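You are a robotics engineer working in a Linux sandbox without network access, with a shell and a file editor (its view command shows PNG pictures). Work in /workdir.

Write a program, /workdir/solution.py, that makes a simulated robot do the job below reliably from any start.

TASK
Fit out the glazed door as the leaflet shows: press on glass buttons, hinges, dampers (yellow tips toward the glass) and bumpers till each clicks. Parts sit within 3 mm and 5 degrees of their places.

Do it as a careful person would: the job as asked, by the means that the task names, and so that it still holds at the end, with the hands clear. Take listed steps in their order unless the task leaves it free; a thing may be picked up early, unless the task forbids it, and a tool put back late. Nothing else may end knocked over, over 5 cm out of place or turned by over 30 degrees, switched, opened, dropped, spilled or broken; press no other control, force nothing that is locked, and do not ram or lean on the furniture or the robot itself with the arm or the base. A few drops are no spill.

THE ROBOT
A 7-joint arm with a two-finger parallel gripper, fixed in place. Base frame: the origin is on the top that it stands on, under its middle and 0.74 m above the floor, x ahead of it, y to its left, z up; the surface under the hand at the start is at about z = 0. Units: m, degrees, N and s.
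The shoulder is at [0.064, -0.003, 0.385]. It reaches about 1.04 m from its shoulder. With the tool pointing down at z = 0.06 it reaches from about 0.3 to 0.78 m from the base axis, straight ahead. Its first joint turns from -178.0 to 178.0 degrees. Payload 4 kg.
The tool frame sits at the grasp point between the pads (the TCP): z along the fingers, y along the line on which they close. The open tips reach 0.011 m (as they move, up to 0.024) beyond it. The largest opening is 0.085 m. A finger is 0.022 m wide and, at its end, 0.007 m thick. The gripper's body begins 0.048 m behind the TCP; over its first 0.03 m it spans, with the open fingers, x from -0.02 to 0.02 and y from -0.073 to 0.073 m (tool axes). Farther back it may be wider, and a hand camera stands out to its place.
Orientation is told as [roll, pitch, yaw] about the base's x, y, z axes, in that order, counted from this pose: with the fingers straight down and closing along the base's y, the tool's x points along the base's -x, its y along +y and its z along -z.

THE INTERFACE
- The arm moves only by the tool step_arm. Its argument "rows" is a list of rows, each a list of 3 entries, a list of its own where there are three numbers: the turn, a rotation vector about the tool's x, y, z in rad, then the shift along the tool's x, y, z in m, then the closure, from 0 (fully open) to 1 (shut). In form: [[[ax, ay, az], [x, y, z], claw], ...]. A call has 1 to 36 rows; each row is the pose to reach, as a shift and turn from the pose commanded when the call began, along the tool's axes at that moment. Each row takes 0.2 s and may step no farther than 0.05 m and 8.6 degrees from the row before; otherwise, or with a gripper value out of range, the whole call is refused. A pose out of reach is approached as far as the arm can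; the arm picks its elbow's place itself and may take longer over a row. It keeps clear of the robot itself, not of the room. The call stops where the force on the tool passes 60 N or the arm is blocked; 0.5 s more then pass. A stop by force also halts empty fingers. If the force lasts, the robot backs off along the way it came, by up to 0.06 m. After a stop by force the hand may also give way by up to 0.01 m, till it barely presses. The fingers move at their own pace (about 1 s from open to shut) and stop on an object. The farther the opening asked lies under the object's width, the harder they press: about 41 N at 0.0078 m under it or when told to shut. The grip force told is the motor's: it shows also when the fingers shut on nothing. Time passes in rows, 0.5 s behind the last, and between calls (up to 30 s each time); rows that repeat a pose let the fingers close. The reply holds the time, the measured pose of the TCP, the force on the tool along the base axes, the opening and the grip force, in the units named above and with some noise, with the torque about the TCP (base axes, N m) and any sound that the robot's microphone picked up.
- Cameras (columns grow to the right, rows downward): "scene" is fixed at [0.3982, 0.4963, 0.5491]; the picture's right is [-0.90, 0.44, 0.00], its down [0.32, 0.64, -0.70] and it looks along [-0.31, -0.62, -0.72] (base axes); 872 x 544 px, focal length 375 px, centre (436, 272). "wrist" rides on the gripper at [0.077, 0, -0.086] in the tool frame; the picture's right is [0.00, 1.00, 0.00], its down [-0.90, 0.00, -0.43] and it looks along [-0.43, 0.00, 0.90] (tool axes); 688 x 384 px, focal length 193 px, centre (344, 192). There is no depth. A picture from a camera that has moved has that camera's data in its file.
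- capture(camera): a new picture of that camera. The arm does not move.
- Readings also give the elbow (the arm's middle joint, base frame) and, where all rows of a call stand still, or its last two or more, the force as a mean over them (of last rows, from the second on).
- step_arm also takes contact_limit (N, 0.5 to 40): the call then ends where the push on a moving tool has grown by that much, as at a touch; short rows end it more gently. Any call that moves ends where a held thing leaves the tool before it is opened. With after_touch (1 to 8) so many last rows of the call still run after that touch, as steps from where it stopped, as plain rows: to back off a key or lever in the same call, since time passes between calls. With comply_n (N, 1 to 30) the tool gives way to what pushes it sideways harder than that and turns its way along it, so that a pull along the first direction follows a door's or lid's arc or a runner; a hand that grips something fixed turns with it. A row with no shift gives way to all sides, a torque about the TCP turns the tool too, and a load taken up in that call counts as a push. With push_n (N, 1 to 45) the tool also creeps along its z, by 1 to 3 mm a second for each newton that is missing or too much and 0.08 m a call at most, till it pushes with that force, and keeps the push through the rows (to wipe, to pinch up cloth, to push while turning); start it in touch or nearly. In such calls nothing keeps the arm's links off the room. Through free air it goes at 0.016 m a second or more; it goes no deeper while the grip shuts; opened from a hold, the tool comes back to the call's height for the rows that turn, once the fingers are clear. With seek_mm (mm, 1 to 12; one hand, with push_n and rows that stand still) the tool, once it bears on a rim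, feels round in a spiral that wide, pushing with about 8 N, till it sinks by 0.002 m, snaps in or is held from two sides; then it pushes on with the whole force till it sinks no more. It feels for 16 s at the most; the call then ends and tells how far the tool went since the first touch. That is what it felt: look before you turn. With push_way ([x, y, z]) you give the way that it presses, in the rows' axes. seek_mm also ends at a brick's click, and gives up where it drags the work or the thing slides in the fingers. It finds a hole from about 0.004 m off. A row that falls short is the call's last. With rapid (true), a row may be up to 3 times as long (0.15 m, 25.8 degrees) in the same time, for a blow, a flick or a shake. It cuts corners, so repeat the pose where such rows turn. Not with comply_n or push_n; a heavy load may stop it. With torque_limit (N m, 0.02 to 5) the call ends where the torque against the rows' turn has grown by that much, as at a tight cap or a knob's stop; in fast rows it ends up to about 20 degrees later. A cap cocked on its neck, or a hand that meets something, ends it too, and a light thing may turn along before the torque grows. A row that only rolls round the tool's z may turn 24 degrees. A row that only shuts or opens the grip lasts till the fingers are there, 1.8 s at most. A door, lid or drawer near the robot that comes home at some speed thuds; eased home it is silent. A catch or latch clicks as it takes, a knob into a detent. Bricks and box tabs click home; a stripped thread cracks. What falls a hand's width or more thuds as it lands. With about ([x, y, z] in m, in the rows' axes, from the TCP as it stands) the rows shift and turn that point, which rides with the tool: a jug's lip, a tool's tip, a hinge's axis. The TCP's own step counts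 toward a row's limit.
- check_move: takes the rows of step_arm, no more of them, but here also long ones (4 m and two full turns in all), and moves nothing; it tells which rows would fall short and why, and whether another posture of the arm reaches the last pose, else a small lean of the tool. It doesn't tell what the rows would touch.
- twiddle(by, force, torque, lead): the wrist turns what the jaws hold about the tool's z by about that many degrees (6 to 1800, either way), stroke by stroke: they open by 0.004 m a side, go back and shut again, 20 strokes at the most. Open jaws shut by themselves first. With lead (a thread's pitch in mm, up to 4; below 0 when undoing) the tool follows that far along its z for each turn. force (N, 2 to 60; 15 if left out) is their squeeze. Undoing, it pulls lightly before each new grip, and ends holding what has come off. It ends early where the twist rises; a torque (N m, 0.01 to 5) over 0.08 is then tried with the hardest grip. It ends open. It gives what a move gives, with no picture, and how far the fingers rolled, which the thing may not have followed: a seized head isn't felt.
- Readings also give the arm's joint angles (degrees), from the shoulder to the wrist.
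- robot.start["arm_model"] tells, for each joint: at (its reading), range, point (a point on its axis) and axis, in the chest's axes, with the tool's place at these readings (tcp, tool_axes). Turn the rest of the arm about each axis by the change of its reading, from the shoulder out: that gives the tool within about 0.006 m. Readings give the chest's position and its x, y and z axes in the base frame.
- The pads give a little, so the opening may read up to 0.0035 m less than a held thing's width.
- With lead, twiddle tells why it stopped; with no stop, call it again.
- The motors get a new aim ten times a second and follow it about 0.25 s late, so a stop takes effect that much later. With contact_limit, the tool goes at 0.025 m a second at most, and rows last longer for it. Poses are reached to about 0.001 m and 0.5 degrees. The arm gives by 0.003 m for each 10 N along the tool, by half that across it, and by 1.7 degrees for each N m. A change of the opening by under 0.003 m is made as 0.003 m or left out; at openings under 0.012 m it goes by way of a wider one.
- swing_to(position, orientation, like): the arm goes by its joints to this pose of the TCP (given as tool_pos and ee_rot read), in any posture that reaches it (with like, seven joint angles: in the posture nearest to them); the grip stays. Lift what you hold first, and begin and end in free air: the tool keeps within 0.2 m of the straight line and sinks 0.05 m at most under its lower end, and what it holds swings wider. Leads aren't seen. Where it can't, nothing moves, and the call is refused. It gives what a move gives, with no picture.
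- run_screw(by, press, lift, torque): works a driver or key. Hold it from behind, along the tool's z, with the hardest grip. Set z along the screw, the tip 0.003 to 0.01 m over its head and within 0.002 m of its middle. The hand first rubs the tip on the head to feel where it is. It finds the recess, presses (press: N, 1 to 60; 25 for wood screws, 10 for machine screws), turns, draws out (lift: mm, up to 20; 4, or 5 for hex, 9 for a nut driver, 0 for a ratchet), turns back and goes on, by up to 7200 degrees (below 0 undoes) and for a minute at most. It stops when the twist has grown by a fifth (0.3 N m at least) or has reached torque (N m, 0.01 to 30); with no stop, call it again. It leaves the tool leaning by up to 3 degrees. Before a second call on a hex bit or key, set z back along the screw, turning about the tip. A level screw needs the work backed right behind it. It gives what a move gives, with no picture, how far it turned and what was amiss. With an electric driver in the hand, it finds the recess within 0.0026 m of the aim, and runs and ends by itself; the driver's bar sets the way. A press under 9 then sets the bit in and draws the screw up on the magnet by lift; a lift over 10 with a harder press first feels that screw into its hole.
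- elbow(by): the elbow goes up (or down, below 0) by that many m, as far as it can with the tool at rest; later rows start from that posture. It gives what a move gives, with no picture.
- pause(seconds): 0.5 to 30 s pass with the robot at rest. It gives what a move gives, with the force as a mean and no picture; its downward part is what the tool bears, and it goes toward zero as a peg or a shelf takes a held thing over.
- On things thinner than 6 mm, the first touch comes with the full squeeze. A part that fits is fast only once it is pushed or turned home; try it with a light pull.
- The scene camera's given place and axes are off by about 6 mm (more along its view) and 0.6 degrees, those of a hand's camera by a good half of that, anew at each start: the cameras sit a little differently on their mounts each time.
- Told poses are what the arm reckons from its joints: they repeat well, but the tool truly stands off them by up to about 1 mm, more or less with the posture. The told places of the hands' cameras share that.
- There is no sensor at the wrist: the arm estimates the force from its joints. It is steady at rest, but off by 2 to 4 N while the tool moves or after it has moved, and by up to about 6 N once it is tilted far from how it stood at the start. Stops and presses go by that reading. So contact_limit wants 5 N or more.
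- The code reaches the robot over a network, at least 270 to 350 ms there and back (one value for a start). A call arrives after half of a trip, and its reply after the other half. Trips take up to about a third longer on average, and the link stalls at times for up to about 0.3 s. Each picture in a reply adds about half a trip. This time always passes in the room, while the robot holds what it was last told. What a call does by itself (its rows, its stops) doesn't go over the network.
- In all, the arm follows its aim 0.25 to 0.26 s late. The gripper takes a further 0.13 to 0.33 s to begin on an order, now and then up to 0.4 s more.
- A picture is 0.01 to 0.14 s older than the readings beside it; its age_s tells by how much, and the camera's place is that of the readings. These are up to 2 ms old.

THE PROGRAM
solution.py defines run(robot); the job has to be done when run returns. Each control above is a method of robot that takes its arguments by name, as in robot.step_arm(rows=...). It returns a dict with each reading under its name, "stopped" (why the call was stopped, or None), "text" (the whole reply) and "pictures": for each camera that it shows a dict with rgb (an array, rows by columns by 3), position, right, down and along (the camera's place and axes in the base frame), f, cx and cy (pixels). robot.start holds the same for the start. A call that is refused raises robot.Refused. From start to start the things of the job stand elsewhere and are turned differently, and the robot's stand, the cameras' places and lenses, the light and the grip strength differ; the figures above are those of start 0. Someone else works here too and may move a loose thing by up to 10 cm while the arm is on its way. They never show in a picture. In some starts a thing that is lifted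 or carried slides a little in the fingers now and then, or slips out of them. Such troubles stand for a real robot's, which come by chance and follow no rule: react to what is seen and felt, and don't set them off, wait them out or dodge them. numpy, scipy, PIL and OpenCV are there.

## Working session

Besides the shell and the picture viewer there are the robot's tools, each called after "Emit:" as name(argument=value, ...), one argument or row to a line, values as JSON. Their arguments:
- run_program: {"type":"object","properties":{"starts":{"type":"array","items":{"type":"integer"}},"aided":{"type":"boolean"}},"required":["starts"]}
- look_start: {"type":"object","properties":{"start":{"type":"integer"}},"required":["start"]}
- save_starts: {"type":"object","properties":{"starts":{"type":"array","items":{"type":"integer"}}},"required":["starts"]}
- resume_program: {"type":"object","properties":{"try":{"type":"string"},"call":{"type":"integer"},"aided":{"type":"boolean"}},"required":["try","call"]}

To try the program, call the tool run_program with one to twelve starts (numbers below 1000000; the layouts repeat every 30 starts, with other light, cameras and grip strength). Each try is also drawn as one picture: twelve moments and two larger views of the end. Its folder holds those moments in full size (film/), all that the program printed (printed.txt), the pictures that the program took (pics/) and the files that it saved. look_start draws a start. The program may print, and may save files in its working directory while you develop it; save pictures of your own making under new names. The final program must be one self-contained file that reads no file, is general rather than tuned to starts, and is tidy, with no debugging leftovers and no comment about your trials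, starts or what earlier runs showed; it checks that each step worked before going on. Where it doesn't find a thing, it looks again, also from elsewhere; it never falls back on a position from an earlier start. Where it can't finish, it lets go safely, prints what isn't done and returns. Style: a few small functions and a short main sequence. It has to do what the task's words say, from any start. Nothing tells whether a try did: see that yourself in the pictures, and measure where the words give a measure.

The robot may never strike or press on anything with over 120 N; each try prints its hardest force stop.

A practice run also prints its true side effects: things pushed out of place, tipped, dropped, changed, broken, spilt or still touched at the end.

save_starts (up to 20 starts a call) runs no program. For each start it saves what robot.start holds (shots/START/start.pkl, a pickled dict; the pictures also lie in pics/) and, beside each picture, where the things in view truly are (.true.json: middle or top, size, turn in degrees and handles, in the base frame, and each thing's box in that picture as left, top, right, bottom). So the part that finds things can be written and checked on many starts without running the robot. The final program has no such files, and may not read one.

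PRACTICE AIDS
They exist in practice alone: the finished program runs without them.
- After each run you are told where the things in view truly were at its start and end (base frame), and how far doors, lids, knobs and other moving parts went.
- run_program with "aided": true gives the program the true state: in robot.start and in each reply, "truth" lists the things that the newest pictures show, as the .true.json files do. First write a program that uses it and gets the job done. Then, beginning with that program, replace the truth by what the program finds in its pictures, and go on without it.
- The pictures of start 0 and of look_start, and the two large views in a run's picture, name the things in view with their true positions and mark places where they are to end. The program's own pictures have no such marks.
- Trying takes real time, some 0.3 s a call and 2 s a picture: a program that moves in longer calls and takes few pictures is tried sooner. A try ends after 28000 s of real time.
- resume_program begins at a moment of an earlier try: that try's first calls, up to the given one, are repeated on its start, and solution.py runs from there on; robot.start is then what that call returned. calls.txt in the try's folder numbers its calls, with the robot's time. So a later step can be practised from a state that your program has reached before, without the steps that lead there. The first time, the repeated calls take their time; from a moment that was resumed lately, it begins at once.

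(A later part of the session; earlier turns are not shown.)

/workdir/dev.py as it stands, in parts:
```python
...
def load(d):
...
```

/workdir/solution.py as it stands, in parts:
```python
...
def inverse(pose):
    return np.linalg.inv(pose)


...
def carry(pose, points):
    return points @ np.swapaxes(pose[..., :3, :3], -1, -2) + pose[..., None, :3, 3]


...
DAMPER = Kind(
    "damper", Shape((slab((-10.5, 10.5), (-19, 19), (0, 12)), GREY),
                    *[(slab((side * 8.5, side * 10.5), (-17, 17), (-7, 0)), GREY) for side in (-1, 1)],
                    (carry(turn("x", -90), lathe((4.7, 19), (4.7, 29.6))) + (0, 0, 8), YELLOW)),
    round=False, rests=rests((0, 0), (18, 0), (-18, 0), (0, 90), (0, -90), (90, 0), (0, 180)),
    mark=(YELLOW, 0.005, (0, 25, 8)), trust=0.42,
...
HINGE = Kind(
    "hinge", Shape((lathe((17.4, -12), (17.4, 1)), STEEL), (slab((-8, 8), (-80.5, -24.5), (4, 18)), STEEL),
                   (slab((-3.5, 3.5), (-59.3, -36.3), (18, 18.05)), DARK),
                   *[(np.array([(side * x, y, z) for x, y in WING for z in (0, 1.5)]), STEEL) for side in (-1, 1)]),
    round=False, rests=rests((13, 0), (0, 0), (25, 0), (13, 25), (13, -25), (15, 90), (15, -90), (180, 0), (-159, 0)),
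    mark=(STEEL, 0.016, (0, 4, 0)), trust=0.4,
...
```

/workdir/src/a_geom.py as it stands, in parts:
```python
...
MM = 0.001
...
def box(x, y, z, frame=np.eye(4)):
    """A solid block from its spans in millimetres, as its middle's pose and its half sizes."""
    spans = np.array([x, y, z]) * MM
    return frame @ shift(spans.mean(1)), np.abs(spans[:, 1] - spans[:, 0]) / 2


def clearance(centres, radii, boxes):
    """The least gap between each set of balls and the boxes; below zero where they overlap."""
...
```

View /workdir/v/a.png

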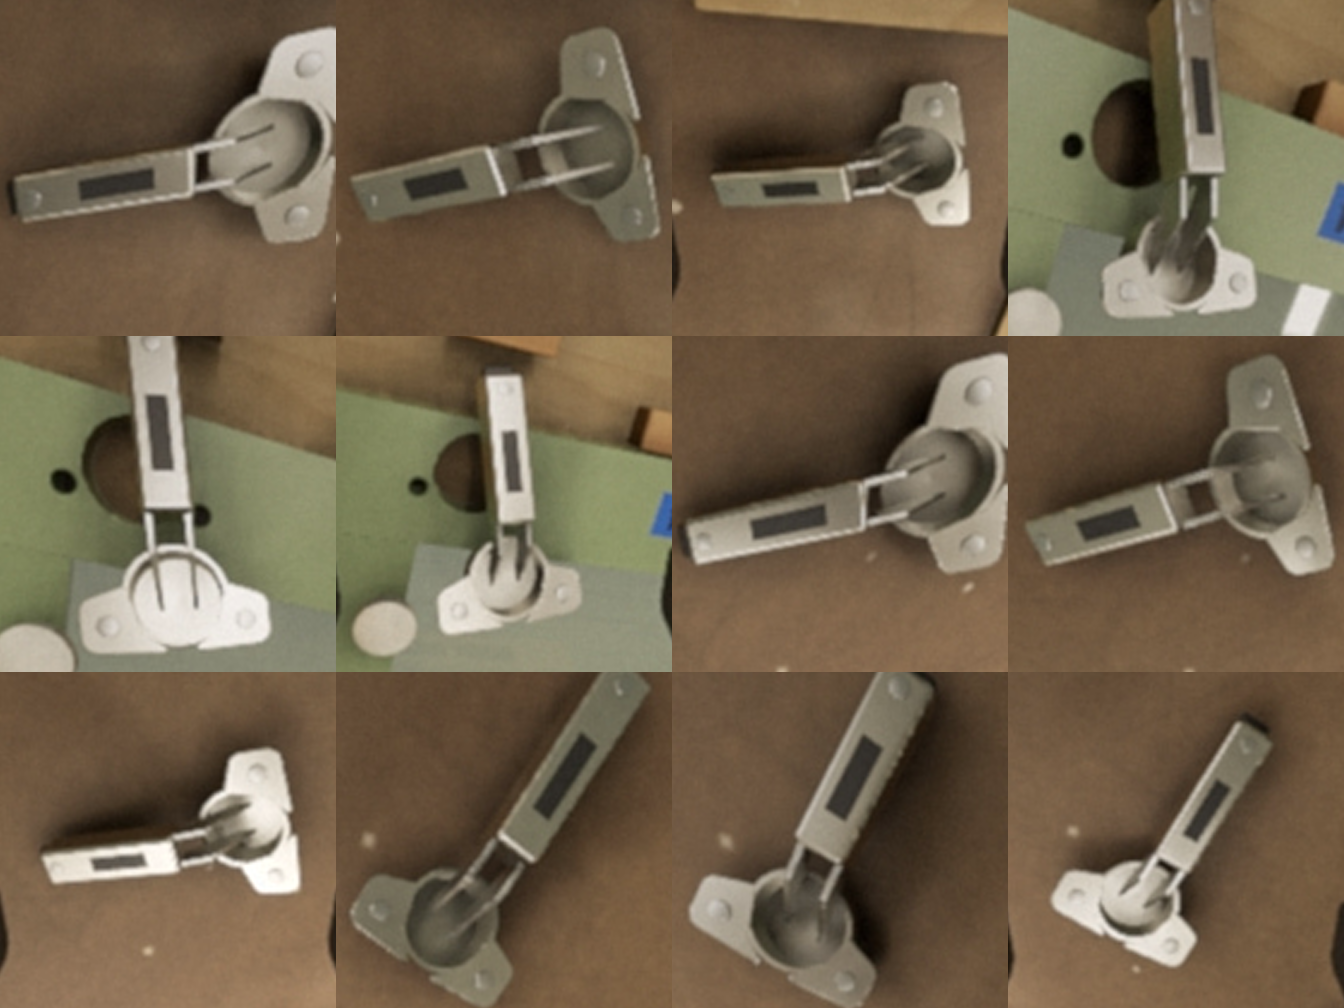

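```bash
cd /workdir && for f in runs/027*/log.txt runs/033*/log.txt runs/037*/log.txt; do echo $f; awk '/seen damper/{on=1} /seen bumper|seen glass|seen hinge/{on=0} on && /held w|lowered|push|plan seat [0-9]|inspect/' $f | cut -c1-120 | sed 's/\[[0-9]* c[0-9]* r[0-9]*\]//' | head -22; done | head -120
```

```text
runs/027_start0/log.txt
   plan seat 2.0 room 0.005 leans 0 0 grip [ 0. -0. -1.]
   held w 0.0224 top 0.107 err [-0.4  0.2 -1.7] true tilt 0 yaw -45.0 my tilt 0
   lowered [ 0.6 -0.1  0.6 -0.1 -0.2 -0.2] None
   push 22  F 21.1 w 0.0224  snap [ 1.   2.3 -0.5  0.2 -0.1 -0.2]
   plan seat 3.7 room 0.005 leans 28 45 grip [ -0.  -11.8   1.6]
   held w 0.0224 top 0.096 err [ 0.6  1.4 -3.7] true tilt 2 yaw -45.0 my tilt 0
   lowered [ 0.8  0.2  0.2  0.  -0.  -0.2] None
   push 22  F 23.0 w 0.0224   [ 1.  -0.2 -3.4 -1.2  0.  -0.2]
   push 32  F 32.1 w 0.0224   [ 1.  -0.2 -3.4 -1.2  0.  -0.2]
   lowered [ 0.5  3.2  0.2  0.  -0.1  0.3] stopped in row 7: the force on
   push 22  F 20.8 w 0.0224  snap [ 0.8  2.9 -2.9 -1.   0.1  0.3]
runs/027_start1/log.txt
   plan seat 2.8 room 0.005 leans 25 25 grip [ 0.  -2.5  0.6]
   held w 0.0224 top 0.105 err [-1.1 -0.1 -0.4] true tilt 1 yaw -90.0 my tilt 0
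   lowered [ 0.2  0.2  0.7 -0.1 -0.   0.2] None
   push 22  F 22.3 w 0.0224  snap [ 0.3  0.9 -0.4  0.3  0.3  0.1]
   plan seat 4.6 room 0.005 leans 36 30 grip [ 0.  -3.7 -0.5]
   held w 0.0224 top 0.102 err [-0.5 -0.3  0.3] true tilt 6 yaw -90.0 my tilt 0
   lowered [ 0.2 -0.6  8.7 -0.3  0.3  0.3] stopped in row 4: the force on
   push 14  F 6.8 w 0.0224   [ 0.9  0.   1.   0.  -0.2  0.2]
   push 22  F 20.6 w 0.0224   [ 0.8 -0.3  0.6  0.  -0.2  0.2]
   push 32  F 28.0 w 0.0224  snap [ 1.3  0.1 -1.4  0.  -0.2  0.3]
runs/027_start5/log.txt
   lowered [ 2.7  0.8  0.2 -0.   0.1 30. ] None
   plan seat 3.4 room 0.005 leans 25 25 grip [ 0.  -3.2 -0.8]
   held w 0.0223 top 0.103 err [ 0.9 -0.3 -2.3] true tilt 0 yaw -90.0 my tilt 0
   lowered [0.3 0.6 0.2 0.3 0.1 0.2] None
   push 22  F 23.4 w 0.0223  snap [ 0.5  1.1 -2.2 -0.  -0.   0.2]
   plan seat 1.4 room 0.005 leans 10 10 grip [-0.  -2.5  0.4]
   held w 0.0223 top 0.108 err [ 0.2  0.6 -1.1] true tilt 0 yaw -90.0 my tilt 0
   lowered [-0.4  0.8  0.8  0.2 -0.1 -0.1] stopped in row 7: the force on
   push 22  F 20.4 w 0.0223  snap [-0.3  1.1 -0.6  0.2  0.1 -0.1]
runs/027_start6/log.txt
   plan seat 1.9 room 0.005 leans 10 10 grip [-0.  -1.8  0.2]
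   held w 0.0224 top 0.108 err [-1.5 -0.7 -0.6] true tilt 1 yaw -45.0 my tilt 0
   lowered [ 0.4  0.1  0.4 -0.4 -0.3  0. ] None
   push 22  F 21.7 w 0.0224  snap [ 0.4  1.  -1.  -0.2 -0.3 -0.1]
   plan seat 2.8 room 0.005 leans 40 25 grip [-0.  -3.2  0.9]
   held w 0.0224 top 0.105 err [-0.3 -0.2  0.5] true tilt 1 yaw -45.0 my tilt 0
   lowered [ 0.8 -0.3  6.1  0.   0.1 -0.1] stopped in row 5: the force on
   push 14  F 10.7 w 0.0224  snap [ 0.9  0.9 -0.2 -0.2 -0.4  0.1]
runs/033_start2/log.txt
   plan seat 1.6 room 0.005 leans 10 10 grip [ 0.  -1.   0.1]
   held w 0.0224 top 0.108 err [ 0.4  0.3 -0.7] true tilt 0 yaw -45.0 my tilt 0
   lowered [-0.6  1.4  0.5  0.5  0.2 -0.2] stopped in row 8: the force on
   push 22  F 21.4 w 0.0224  snap [-0.3  1.4 -1.   0.2 -0.  -0.3]
   plan seat 2.2 room 0.005 leans 25 25 grip [ 0.  -3.2 -0.8]
   held w 0.0224 top 0.104 err [ 0.3 -0.3 -0.1] true tilt 0 yaw -45.0 my tilt 0
   lowered [-0.1  1.2  0.5  0.3  0.2  0.1] None
   push 22  F 20.7 w 0.0224  snap [ 0.2  1.9 -0.6  0.1 -0.1  0.1]
runs/033_start3/log.txt
   plan seat 3.1 room 0.005 leans 20 20 grip [ 0.   2.4 -0.6]
   held w 0.0225 top 0.105 err [ 0.3  0.6 -0.5] true tilt 0 yaw -90.0 my tilt 0
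   lowered [-0.7  0.8  0.6  0.1  0.4  0.1] None
   push 22  F 20.9 w 0.0225  snap [-0.6  1.3 -0.6  0.2  0.1  0.2]
   plan seat 5.6 room 0.005 leans 18 15 grip [ 0.  -1.3  1.2]
   lowered [-123.6  101.4    0.3   -0.3   -0.   103.8] None
   plan seat 4.1 room 0.005 leans 15 15 grip [ 0.  -1.3  1.2]
   held w 0.0225 top 0.108 err [ 1.2 -0.  -1.2] true tilt 0 yaw -90.0 my tilt 0
   lowered [-0.5  0.1  0.6  0.2  0.2  0.2] stopped in row 8: the force on
   push 22  F 23.7 w 0.0225   [-0.2  0.2 -1.   0.2  0.   0.3]
   push 32  F 31.6 w 0.0225   [-0.2  0.2 -1.1  0.2 -0.1  0.3]
   lowered [-0.2  3.1  0.4  0.  -0.2  0.2] stopped in row 8: the force on
   push 22  F 21.1 w 0.0225  snap [-0.3  3.  -0.8  0.2 -0.2  0.2]
runs/033_start4/log.txt
runs/033_start7/log.txt
   plan seat 2.7 room 0.005 leans 30 30 grip [ 0.  -3.2  0.4]
   held w 0.0224 top 0.103 err [ 0.6  0.  -1.8] true tilt 1 yaw -90.0 my tilt 0
   lowered [-0.3  0.2 -0.2 -0.1 -0.2  0.2] None
   push 22  F 23.8 w 0.0224   [-0.4  0.1 -1.6 -0.2 -0.2  0.2]
   push 32  F 32.1 w 0.0224   [-0.4  0.1 -1.7 -0.2 -0.2  0.2]
   lowered [-0.5  3.2  0.1 -0.2  0.5 -0.3] None
   push 22  F 21.1 w 0.0224  snap [-0.4  3.1 -1.5 -0.5 -0.1 -0.2]
   plan seat 2.6 room 0.005 leans 25 25 grip [ 0.  -3.  -0.3]
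   held w 0.0224 top 0.104 err [ 0.5  0.5 -1.9] true tilt 0 yaw -90.0 my tilt 0
   lowered [-0.1 -0.1 -0.2  0.  -0.1  0.1] None
   push 22  F 22.3 w 0.0224  snap [-0.2  0.4 -2.  -0.1 -0.1  0.1]
runs/033_start8/log.txt
   lowered [ -2.3   1.1   3.   -0.3  -0.4 -30. ] None
   plan seat 1.3 room 0.005 leans 10 10 grip [-0.  -1.8  0.2]
   held w 0.0225 top 0.108 err [ 0.2  0.6 -0.8] true tilt 0 yaw -45.0 my tilt 0
   lowered [-0.6 -0.3  5.3 -0.  -0.1 -0. ] stopped in row 6: the force on
   push 14  F 13.8 w 0.0225   [-0.1 -0.2 -0.1 -0.1 -0.1 -0. ]
   push 22  F 23.4 w 0.0225  snap [-0.3  1.8 -0.9  0.  -0.1  0.1]
   lowered [-91.8  72.9   1.3   0.4  -0.3  39.5] None
   plan seat 4.0 room 0.005 leans 25 25 grip [ 0.  -3.2 -0.8]
   held w 0.0225 top 0.104 err [ 0.5  1.  -0.3] true tilt 0 yaw -45.0 my tilt 0
   lowered [-0.4  1.8  0.2 -0.2  0.2  0.1] stopped in row 8: the force on
   push 22  F 21.6 w 0.0225  snap [-0.8  2.  -1.2 -0.2 -0.   0.1]
runs/033_start9/log.txt
   plan seat 6.9 room 0.005 leans 21 5 grip [-0.  -1.8  3.1]
   plan seat 2.3 room 0.0025 leans 35 35 grip [ 0.  -3.7  0.7]
   held w 0.0224 top 0.101 err [-0.1  0.5  1.3] true tilt 1 yaw -90.0 my tilt 0
   lowered [-0.5  1.9  3.4 -0.1 -0.   0. ] stopped in row 7: the force on
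   push 22  F 21.7 w 0.0224  snap [-0.8  2.1  1.9 -0.5  0.  -0.1]
   plan seat 3.1 room 0.005 leans 30 30 grip [ 0.  -3.5 -0.1]
   held w 0.0224 top 0.102 err [ 1.9 -0.5 -2.4] true tilt 0 yaw -90.0 my tilt 0
   lowered [-0.2 -0.  -0.4 -0.2  0.2  0. ] None
   push 22  F 19.6 w 0.0224   [-0.2  0.4 -2.1 -0.2  0.2  0.1]
   push 32  F 31.8 w 0.0224   [-0.2  0.3 -2.1 -0.5  0.2  0.1]
   lowered [0.3 3.6 0.4 0.2 0.  0. ] None
   push 22  F 19.9 w 0.0224  snap [ 0.2  3.9 -1.8 -0.3  0.1  0.2]
runs/037_start10/log.txt
   plan seat 2.1 room 0.004 0.45 leans 20 20 grip [-0.  -3.8 -2.2]
   plan seat 1.4 room 0.004 0.45 leans 15 15 grip [ 0.  -2.3 -2.7]
   held w 0.0224 top 0.104 err [-0.6  0.2 -0.7] true tilt 1 yaw -45.0 my tilt 0
   lowered [-0.3  0.1  0.5 -0.   0.2  0.1] None
   push 22  F 20.8 w 0.0224  snap [-0.4  2.  -1.  -0.1 -0.   0.1]
   lowered [  -5.1    8.1    1.    -0.1   -0.1 -120. ] None
   lowered [  -4.5    7.5   -0.2    0.2   -0.  -119.9] None
   lowered [  -4.6    7.7    0.1   -0.2   -0.1 -120.5] None
   lowered [  -4.4    7.8    0.1    0.4    0.3 -120.2] None
   lowered [  -4.4    7.8    1.     0.4    0.3 -120.1] None
   lowered [  -4.8    7.9    0.2   -0.    -0.2 -120. ] None
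   lowered [  -4.7    8.3    0.5   -0.1    0.1 -119.8] None
   lowered [  -4.1    7.9    1.2   -0.1   -0.5 -120. ] None
   lowered [  -5.2    8.1    0.    -0.2    0.1 -120. ] None
   lowered [  -4.8    8.     0.3    0.1   -0.1 -119.5] None
   lowered [  -4.6    7.9   -0.1   -0.1   -0.3 -120. ] None
```

```bash
cd /workdir && for r in 027_start0 033_start2 037_start10; do grep -h "DAMPER, shift" runs/$r/solution.py; grep -h "slab((-10.5" runs/$r/solution.py; done; cat > t.py <<'E'
from dev import *
for r in sorted(glob.glob('runs/027*')+glob.glob('runs/033*')+glob.glob('runs/037*')):
    D=pickle.load(open(r+'/data.pkl','rb')); T=D['pics'][-1]['truth'] or []
    door=[t for t in T if t['name']=='glazed door']
    H=[t for t in T if t['name']=='cup hinge']; M=[t for t in T if t['name']=='clip-on damper']
    R=inverse(D['door'])
    print(r,[ (carry(R,np.array([t['centre']]))[0]*1e3).round(1).tolist() for t in door+H+M])
print(DAMPER.shape.middle,HINGE.shape.middle)
E
OMP_NUM_THREADS=1 python t.py
```

```text
         + [(DAMPER, shift(x, y - 0.0518, 0.018)) for x, y in CUP_HOLES] + [(BUMPER, shift(x, y, 0)) for x, y in BUMPER_HOLES])
    "damper", Shape((slab((-10.5, 10.5), (-19, 19), (0, 12)), GREY),
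         + [(DAMPER, shift(x, y - 0.0518, 0.018)) for x, y in CUP_HOLES] + [(BUMPER, shift(x, y, 0)) for x, y in BUMPER_HOLES])
    "damper", Shape((slab((-10.5, 10.5), (-19, 19), (0, 12)), GREY),
         + [(DAMPER, shift(x, y - 0.0518, 0.018)) for x, y in CUP_HOLES] + [(BUMPER, shift(x, y, 0)) for x, y in BUMPER_HOLES])
    "damper", Shape((slab((-10.5, 10.5), (-19, 19), (0, 12)), GREY),
runs/027_start0 [[0.8, 0.8, -7.9], [116.0, -147.6, 4.1], [-113.8, -148.6, 4.1], [116.2, -161.7, 21.1], [-114.3, -162.1, 21.1]]
runs/027_start1 [[0.6, -0.3, -8.6], [-114.1, -148.6, 3.4], [115.9, -149.1, 3.4], [115.9, -162.1, 20.4], [-114.1, -162.6, 20.4]]
runs/027_start5 [[1.2, -0.6, -8.1], [116.3, -149.3, 3.9], [-114.7, -149.0, 3.9], [116.3, -163.3, 20.9], [-114.7, -163.0, 20.9]]
runs/027_start6 [[-0.0, 0.4, -8.9], [-114.9, -148.6, 3.1], [115.0, -148.5, 3.1], [116.0, -161.9, 20.1], [-115.3, -162.0, 20.1]]
runs/033_start2 [[-0.8, 0.1, -8.8], [-114.7, -149.1, 3.2], [115.1, -148.4, 3.2], [115.1, -162.6, 20.2], [-115.4, -162.5, 20.2]]
runs/033_start3 [[-0.4, 0.4, -8.7], [115.0, -148.2, 3.3], [-116.0, -147.9, 3.3], [-115.9, -161.9, 20.3], [115.1, -162.2, 20.3]]
runs/033_start4 [[0.6, 0.6, -8.3], [115.7, -148.4, 3.7], [-224.3, -115.5, -18.3], [-326.4, 26.4, -19.3], [-337.4, 164.4, -23.3]]
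runs/033_start7 [[-1.0, 0.4, -8.2], [-115.3, -147.7, 3.8], [114.7, -147.6, 3.8], [-115.5, -161.7, 20.8], [114.6, -161.6, 20.8]]
runs/033_start8 [[-0.8, -0.2, -9.0], [-115.8, -148.5, 3.0], [114.7, -148.9, 3.0], [-115.9, -162.6, 20.0], [114.6, -163.0, 20.0]]
runs/033_start9 [[-0.0, 1.3, -8.1], [-114.9, -147.8, 3.9], [115.1, -147.7, 3.9], [115.1, -161.7, 20.9], [-114.9, -160.8, 20.9]]
runs/037_start10 [[-0.2, 0.5, -8.6], [115.0, -148.7, 3.4], [-520.7, -63.1, -22.6], [115.0, -162.8, 20.4], [399.3, -260.4, -23.6]]
[0.    0.005 0.003] [ 0.    -0.031  0.003]
```

```bash
cd /workdir && export OMP_NUM_THREADS=1; cat > t.py <<'E'
from dev import *
L=pickle.load(open('runs/040_start10/limits.pkl','rb'))
def balls(opening,w=6.5,step=5):
    half = opening / 2 / MM
    back = max(0.0, opening / MM - 30) ** 2 / 230
    profile=[(10,1,z) for z in (1,13,25,38)]+[(10,6.5,z) for z in range(1,38,step)]+[(w,12.5,z) for z in np.arange(7.5,38,step)]
    b=[(s*x,side*(half+y),-z-back,1) for side in(-1,1) for s in (-1,0,1) for x,y,z in profile]
    b += [(x, side * y, z, r) for side in (-1, 1) for x in (-8, 8) for y, z, r in
              ((half + 11, -48 - back, 12), (half + 20, -64, 14), (0.25 * half + 48, -86, 15), (22, -92, 16), (45, -108, 15))]
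    b=np.array(b)*MM; return b[:,:3],b[:,3]
for px,pz,w,st in ((120,69,6.5,5),(120,70,6.5,5),(119,70,6.5,5),(120,70,6.5,6),(120,70,7.5,5)):
    P=box((-102,px),(-131,217),(pz,103)); print(px,pz,w,st)
    G=[]
    for op,a,b,hit in L:
        C,R=balls(op,w,st); G.append([clearance(carry(h,C),R,[P])*1e3 for h in(a,b)])
    G=np.array(G).mean(1).reshape(4,4,6)
    for k in (0,2): print(np.hstack([G[k,j] for j in range(4)]).round(1))
    print('max',G.max().round(1),'mean',G.mean().round(1))
E
python t.py
```

```text
120 69 6.5 5
[ 1.3  4.3 -0.6 -1.2 -1.2 -1.2  1.5  1.8 -0.3 -1.2 -1.2 -1.2  3.1  0.4 -0.  -1.3 -1.3 -1.3  4.2  1.1  1.  -1.  -1.  -1. ]
[ 0.3  3.5 -1.7 -0.8 -0.8 -0.8  1.9  2.2  0.  -0.9 -0.9 -0.9  2.3  0.5  0.2 -0.9 -2.3 -0.9  1.7  0.7  0.7 -2.1 -2.1 -2.1]
max 4.3 mean -0.1
120 70 6.5 5
[ 1.3  4.3 -0.6 -1.2 -1.2 -1.2  1.5  1.9 -0.2 -1.  -1.2 -1.2  3.7  1.   0.5 -1.3 -1.3 -1.3  4.2  1.9  1.8 -1.  -1.  -1. ]
[ 0.3  3.5 -1.7 -0.8 -0.8 -0.8  1.9  2.2  0.2 -0.6 -0.9 -0.9  2.8  1.3  0.7 -0.9 -2.3 -0.9  1.7  1.7  1.3 -2.1 -2.1 -2.1]
max 4.3 mean 0.0
119 70 6.5 5
[ 2.2  5.1  0.3 -0.2 -0.2 -0.2  2.5  2.9  0.8 -0.2 -0.2 -0.2  4.5  1.7  1.2 -0.3 -0.3 -0.3  5.2  2.4  2.2 -0.  -0.  -0. ]
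[ 1.2  4.2 -0.7  0.2  0.2  0.2  2.9  3.2  1.1  0.1  0.1  0.1  3.7  1.9  1.4  0.1 -1.3  0.1  2.7  1.9  1.8 -1.1 -1.1 -1.1]
max 5.2 mean 0.9
120 70 6.5 6
[ 1.3  4.3 -0.6 -1.2 -1.2 -1.2  1.5  2.5  0.2 -1.  -1.2 -1.2  3.5  0.8  0.6 -1.3 -1.3 -1.3  4.2  2.3  2.  -1.  -1.  -1. ]
[ 0.3  3.5 -1.7 -0.8 -0.8 -0.8  1.9  2.7  0.5 -0.6 -0.9 -0.9  2.7  1.1  1.  -0.9 -2.3 -0.9  1.7  1.4  1.5 -2.1 -2.1 -2.1]
max 4.3 mean 0.1
120 70 7.5 5
[ 1.3  4.3 -0.6 -1.8 -1.8 -1.8  1.5  1.3 -0.8 -1.4 -1.4 -1.4  3.   0.5  0.3 -1.3 -1.3 -1.3  4.2  1.8  1.7 -1.  -1.  -1. ]
[ 0.3  3.5 -1.7 -1.5 -1.5 -1.5  1.9  1.6 -0.4 -1.  -1.  -1.   2.1  0.6  0.5 -0.9 -2.3 -0.9  1.7  1.4  1.1 -2.1 -2.1 -2.1]
max 4.3 mean -0.2
```

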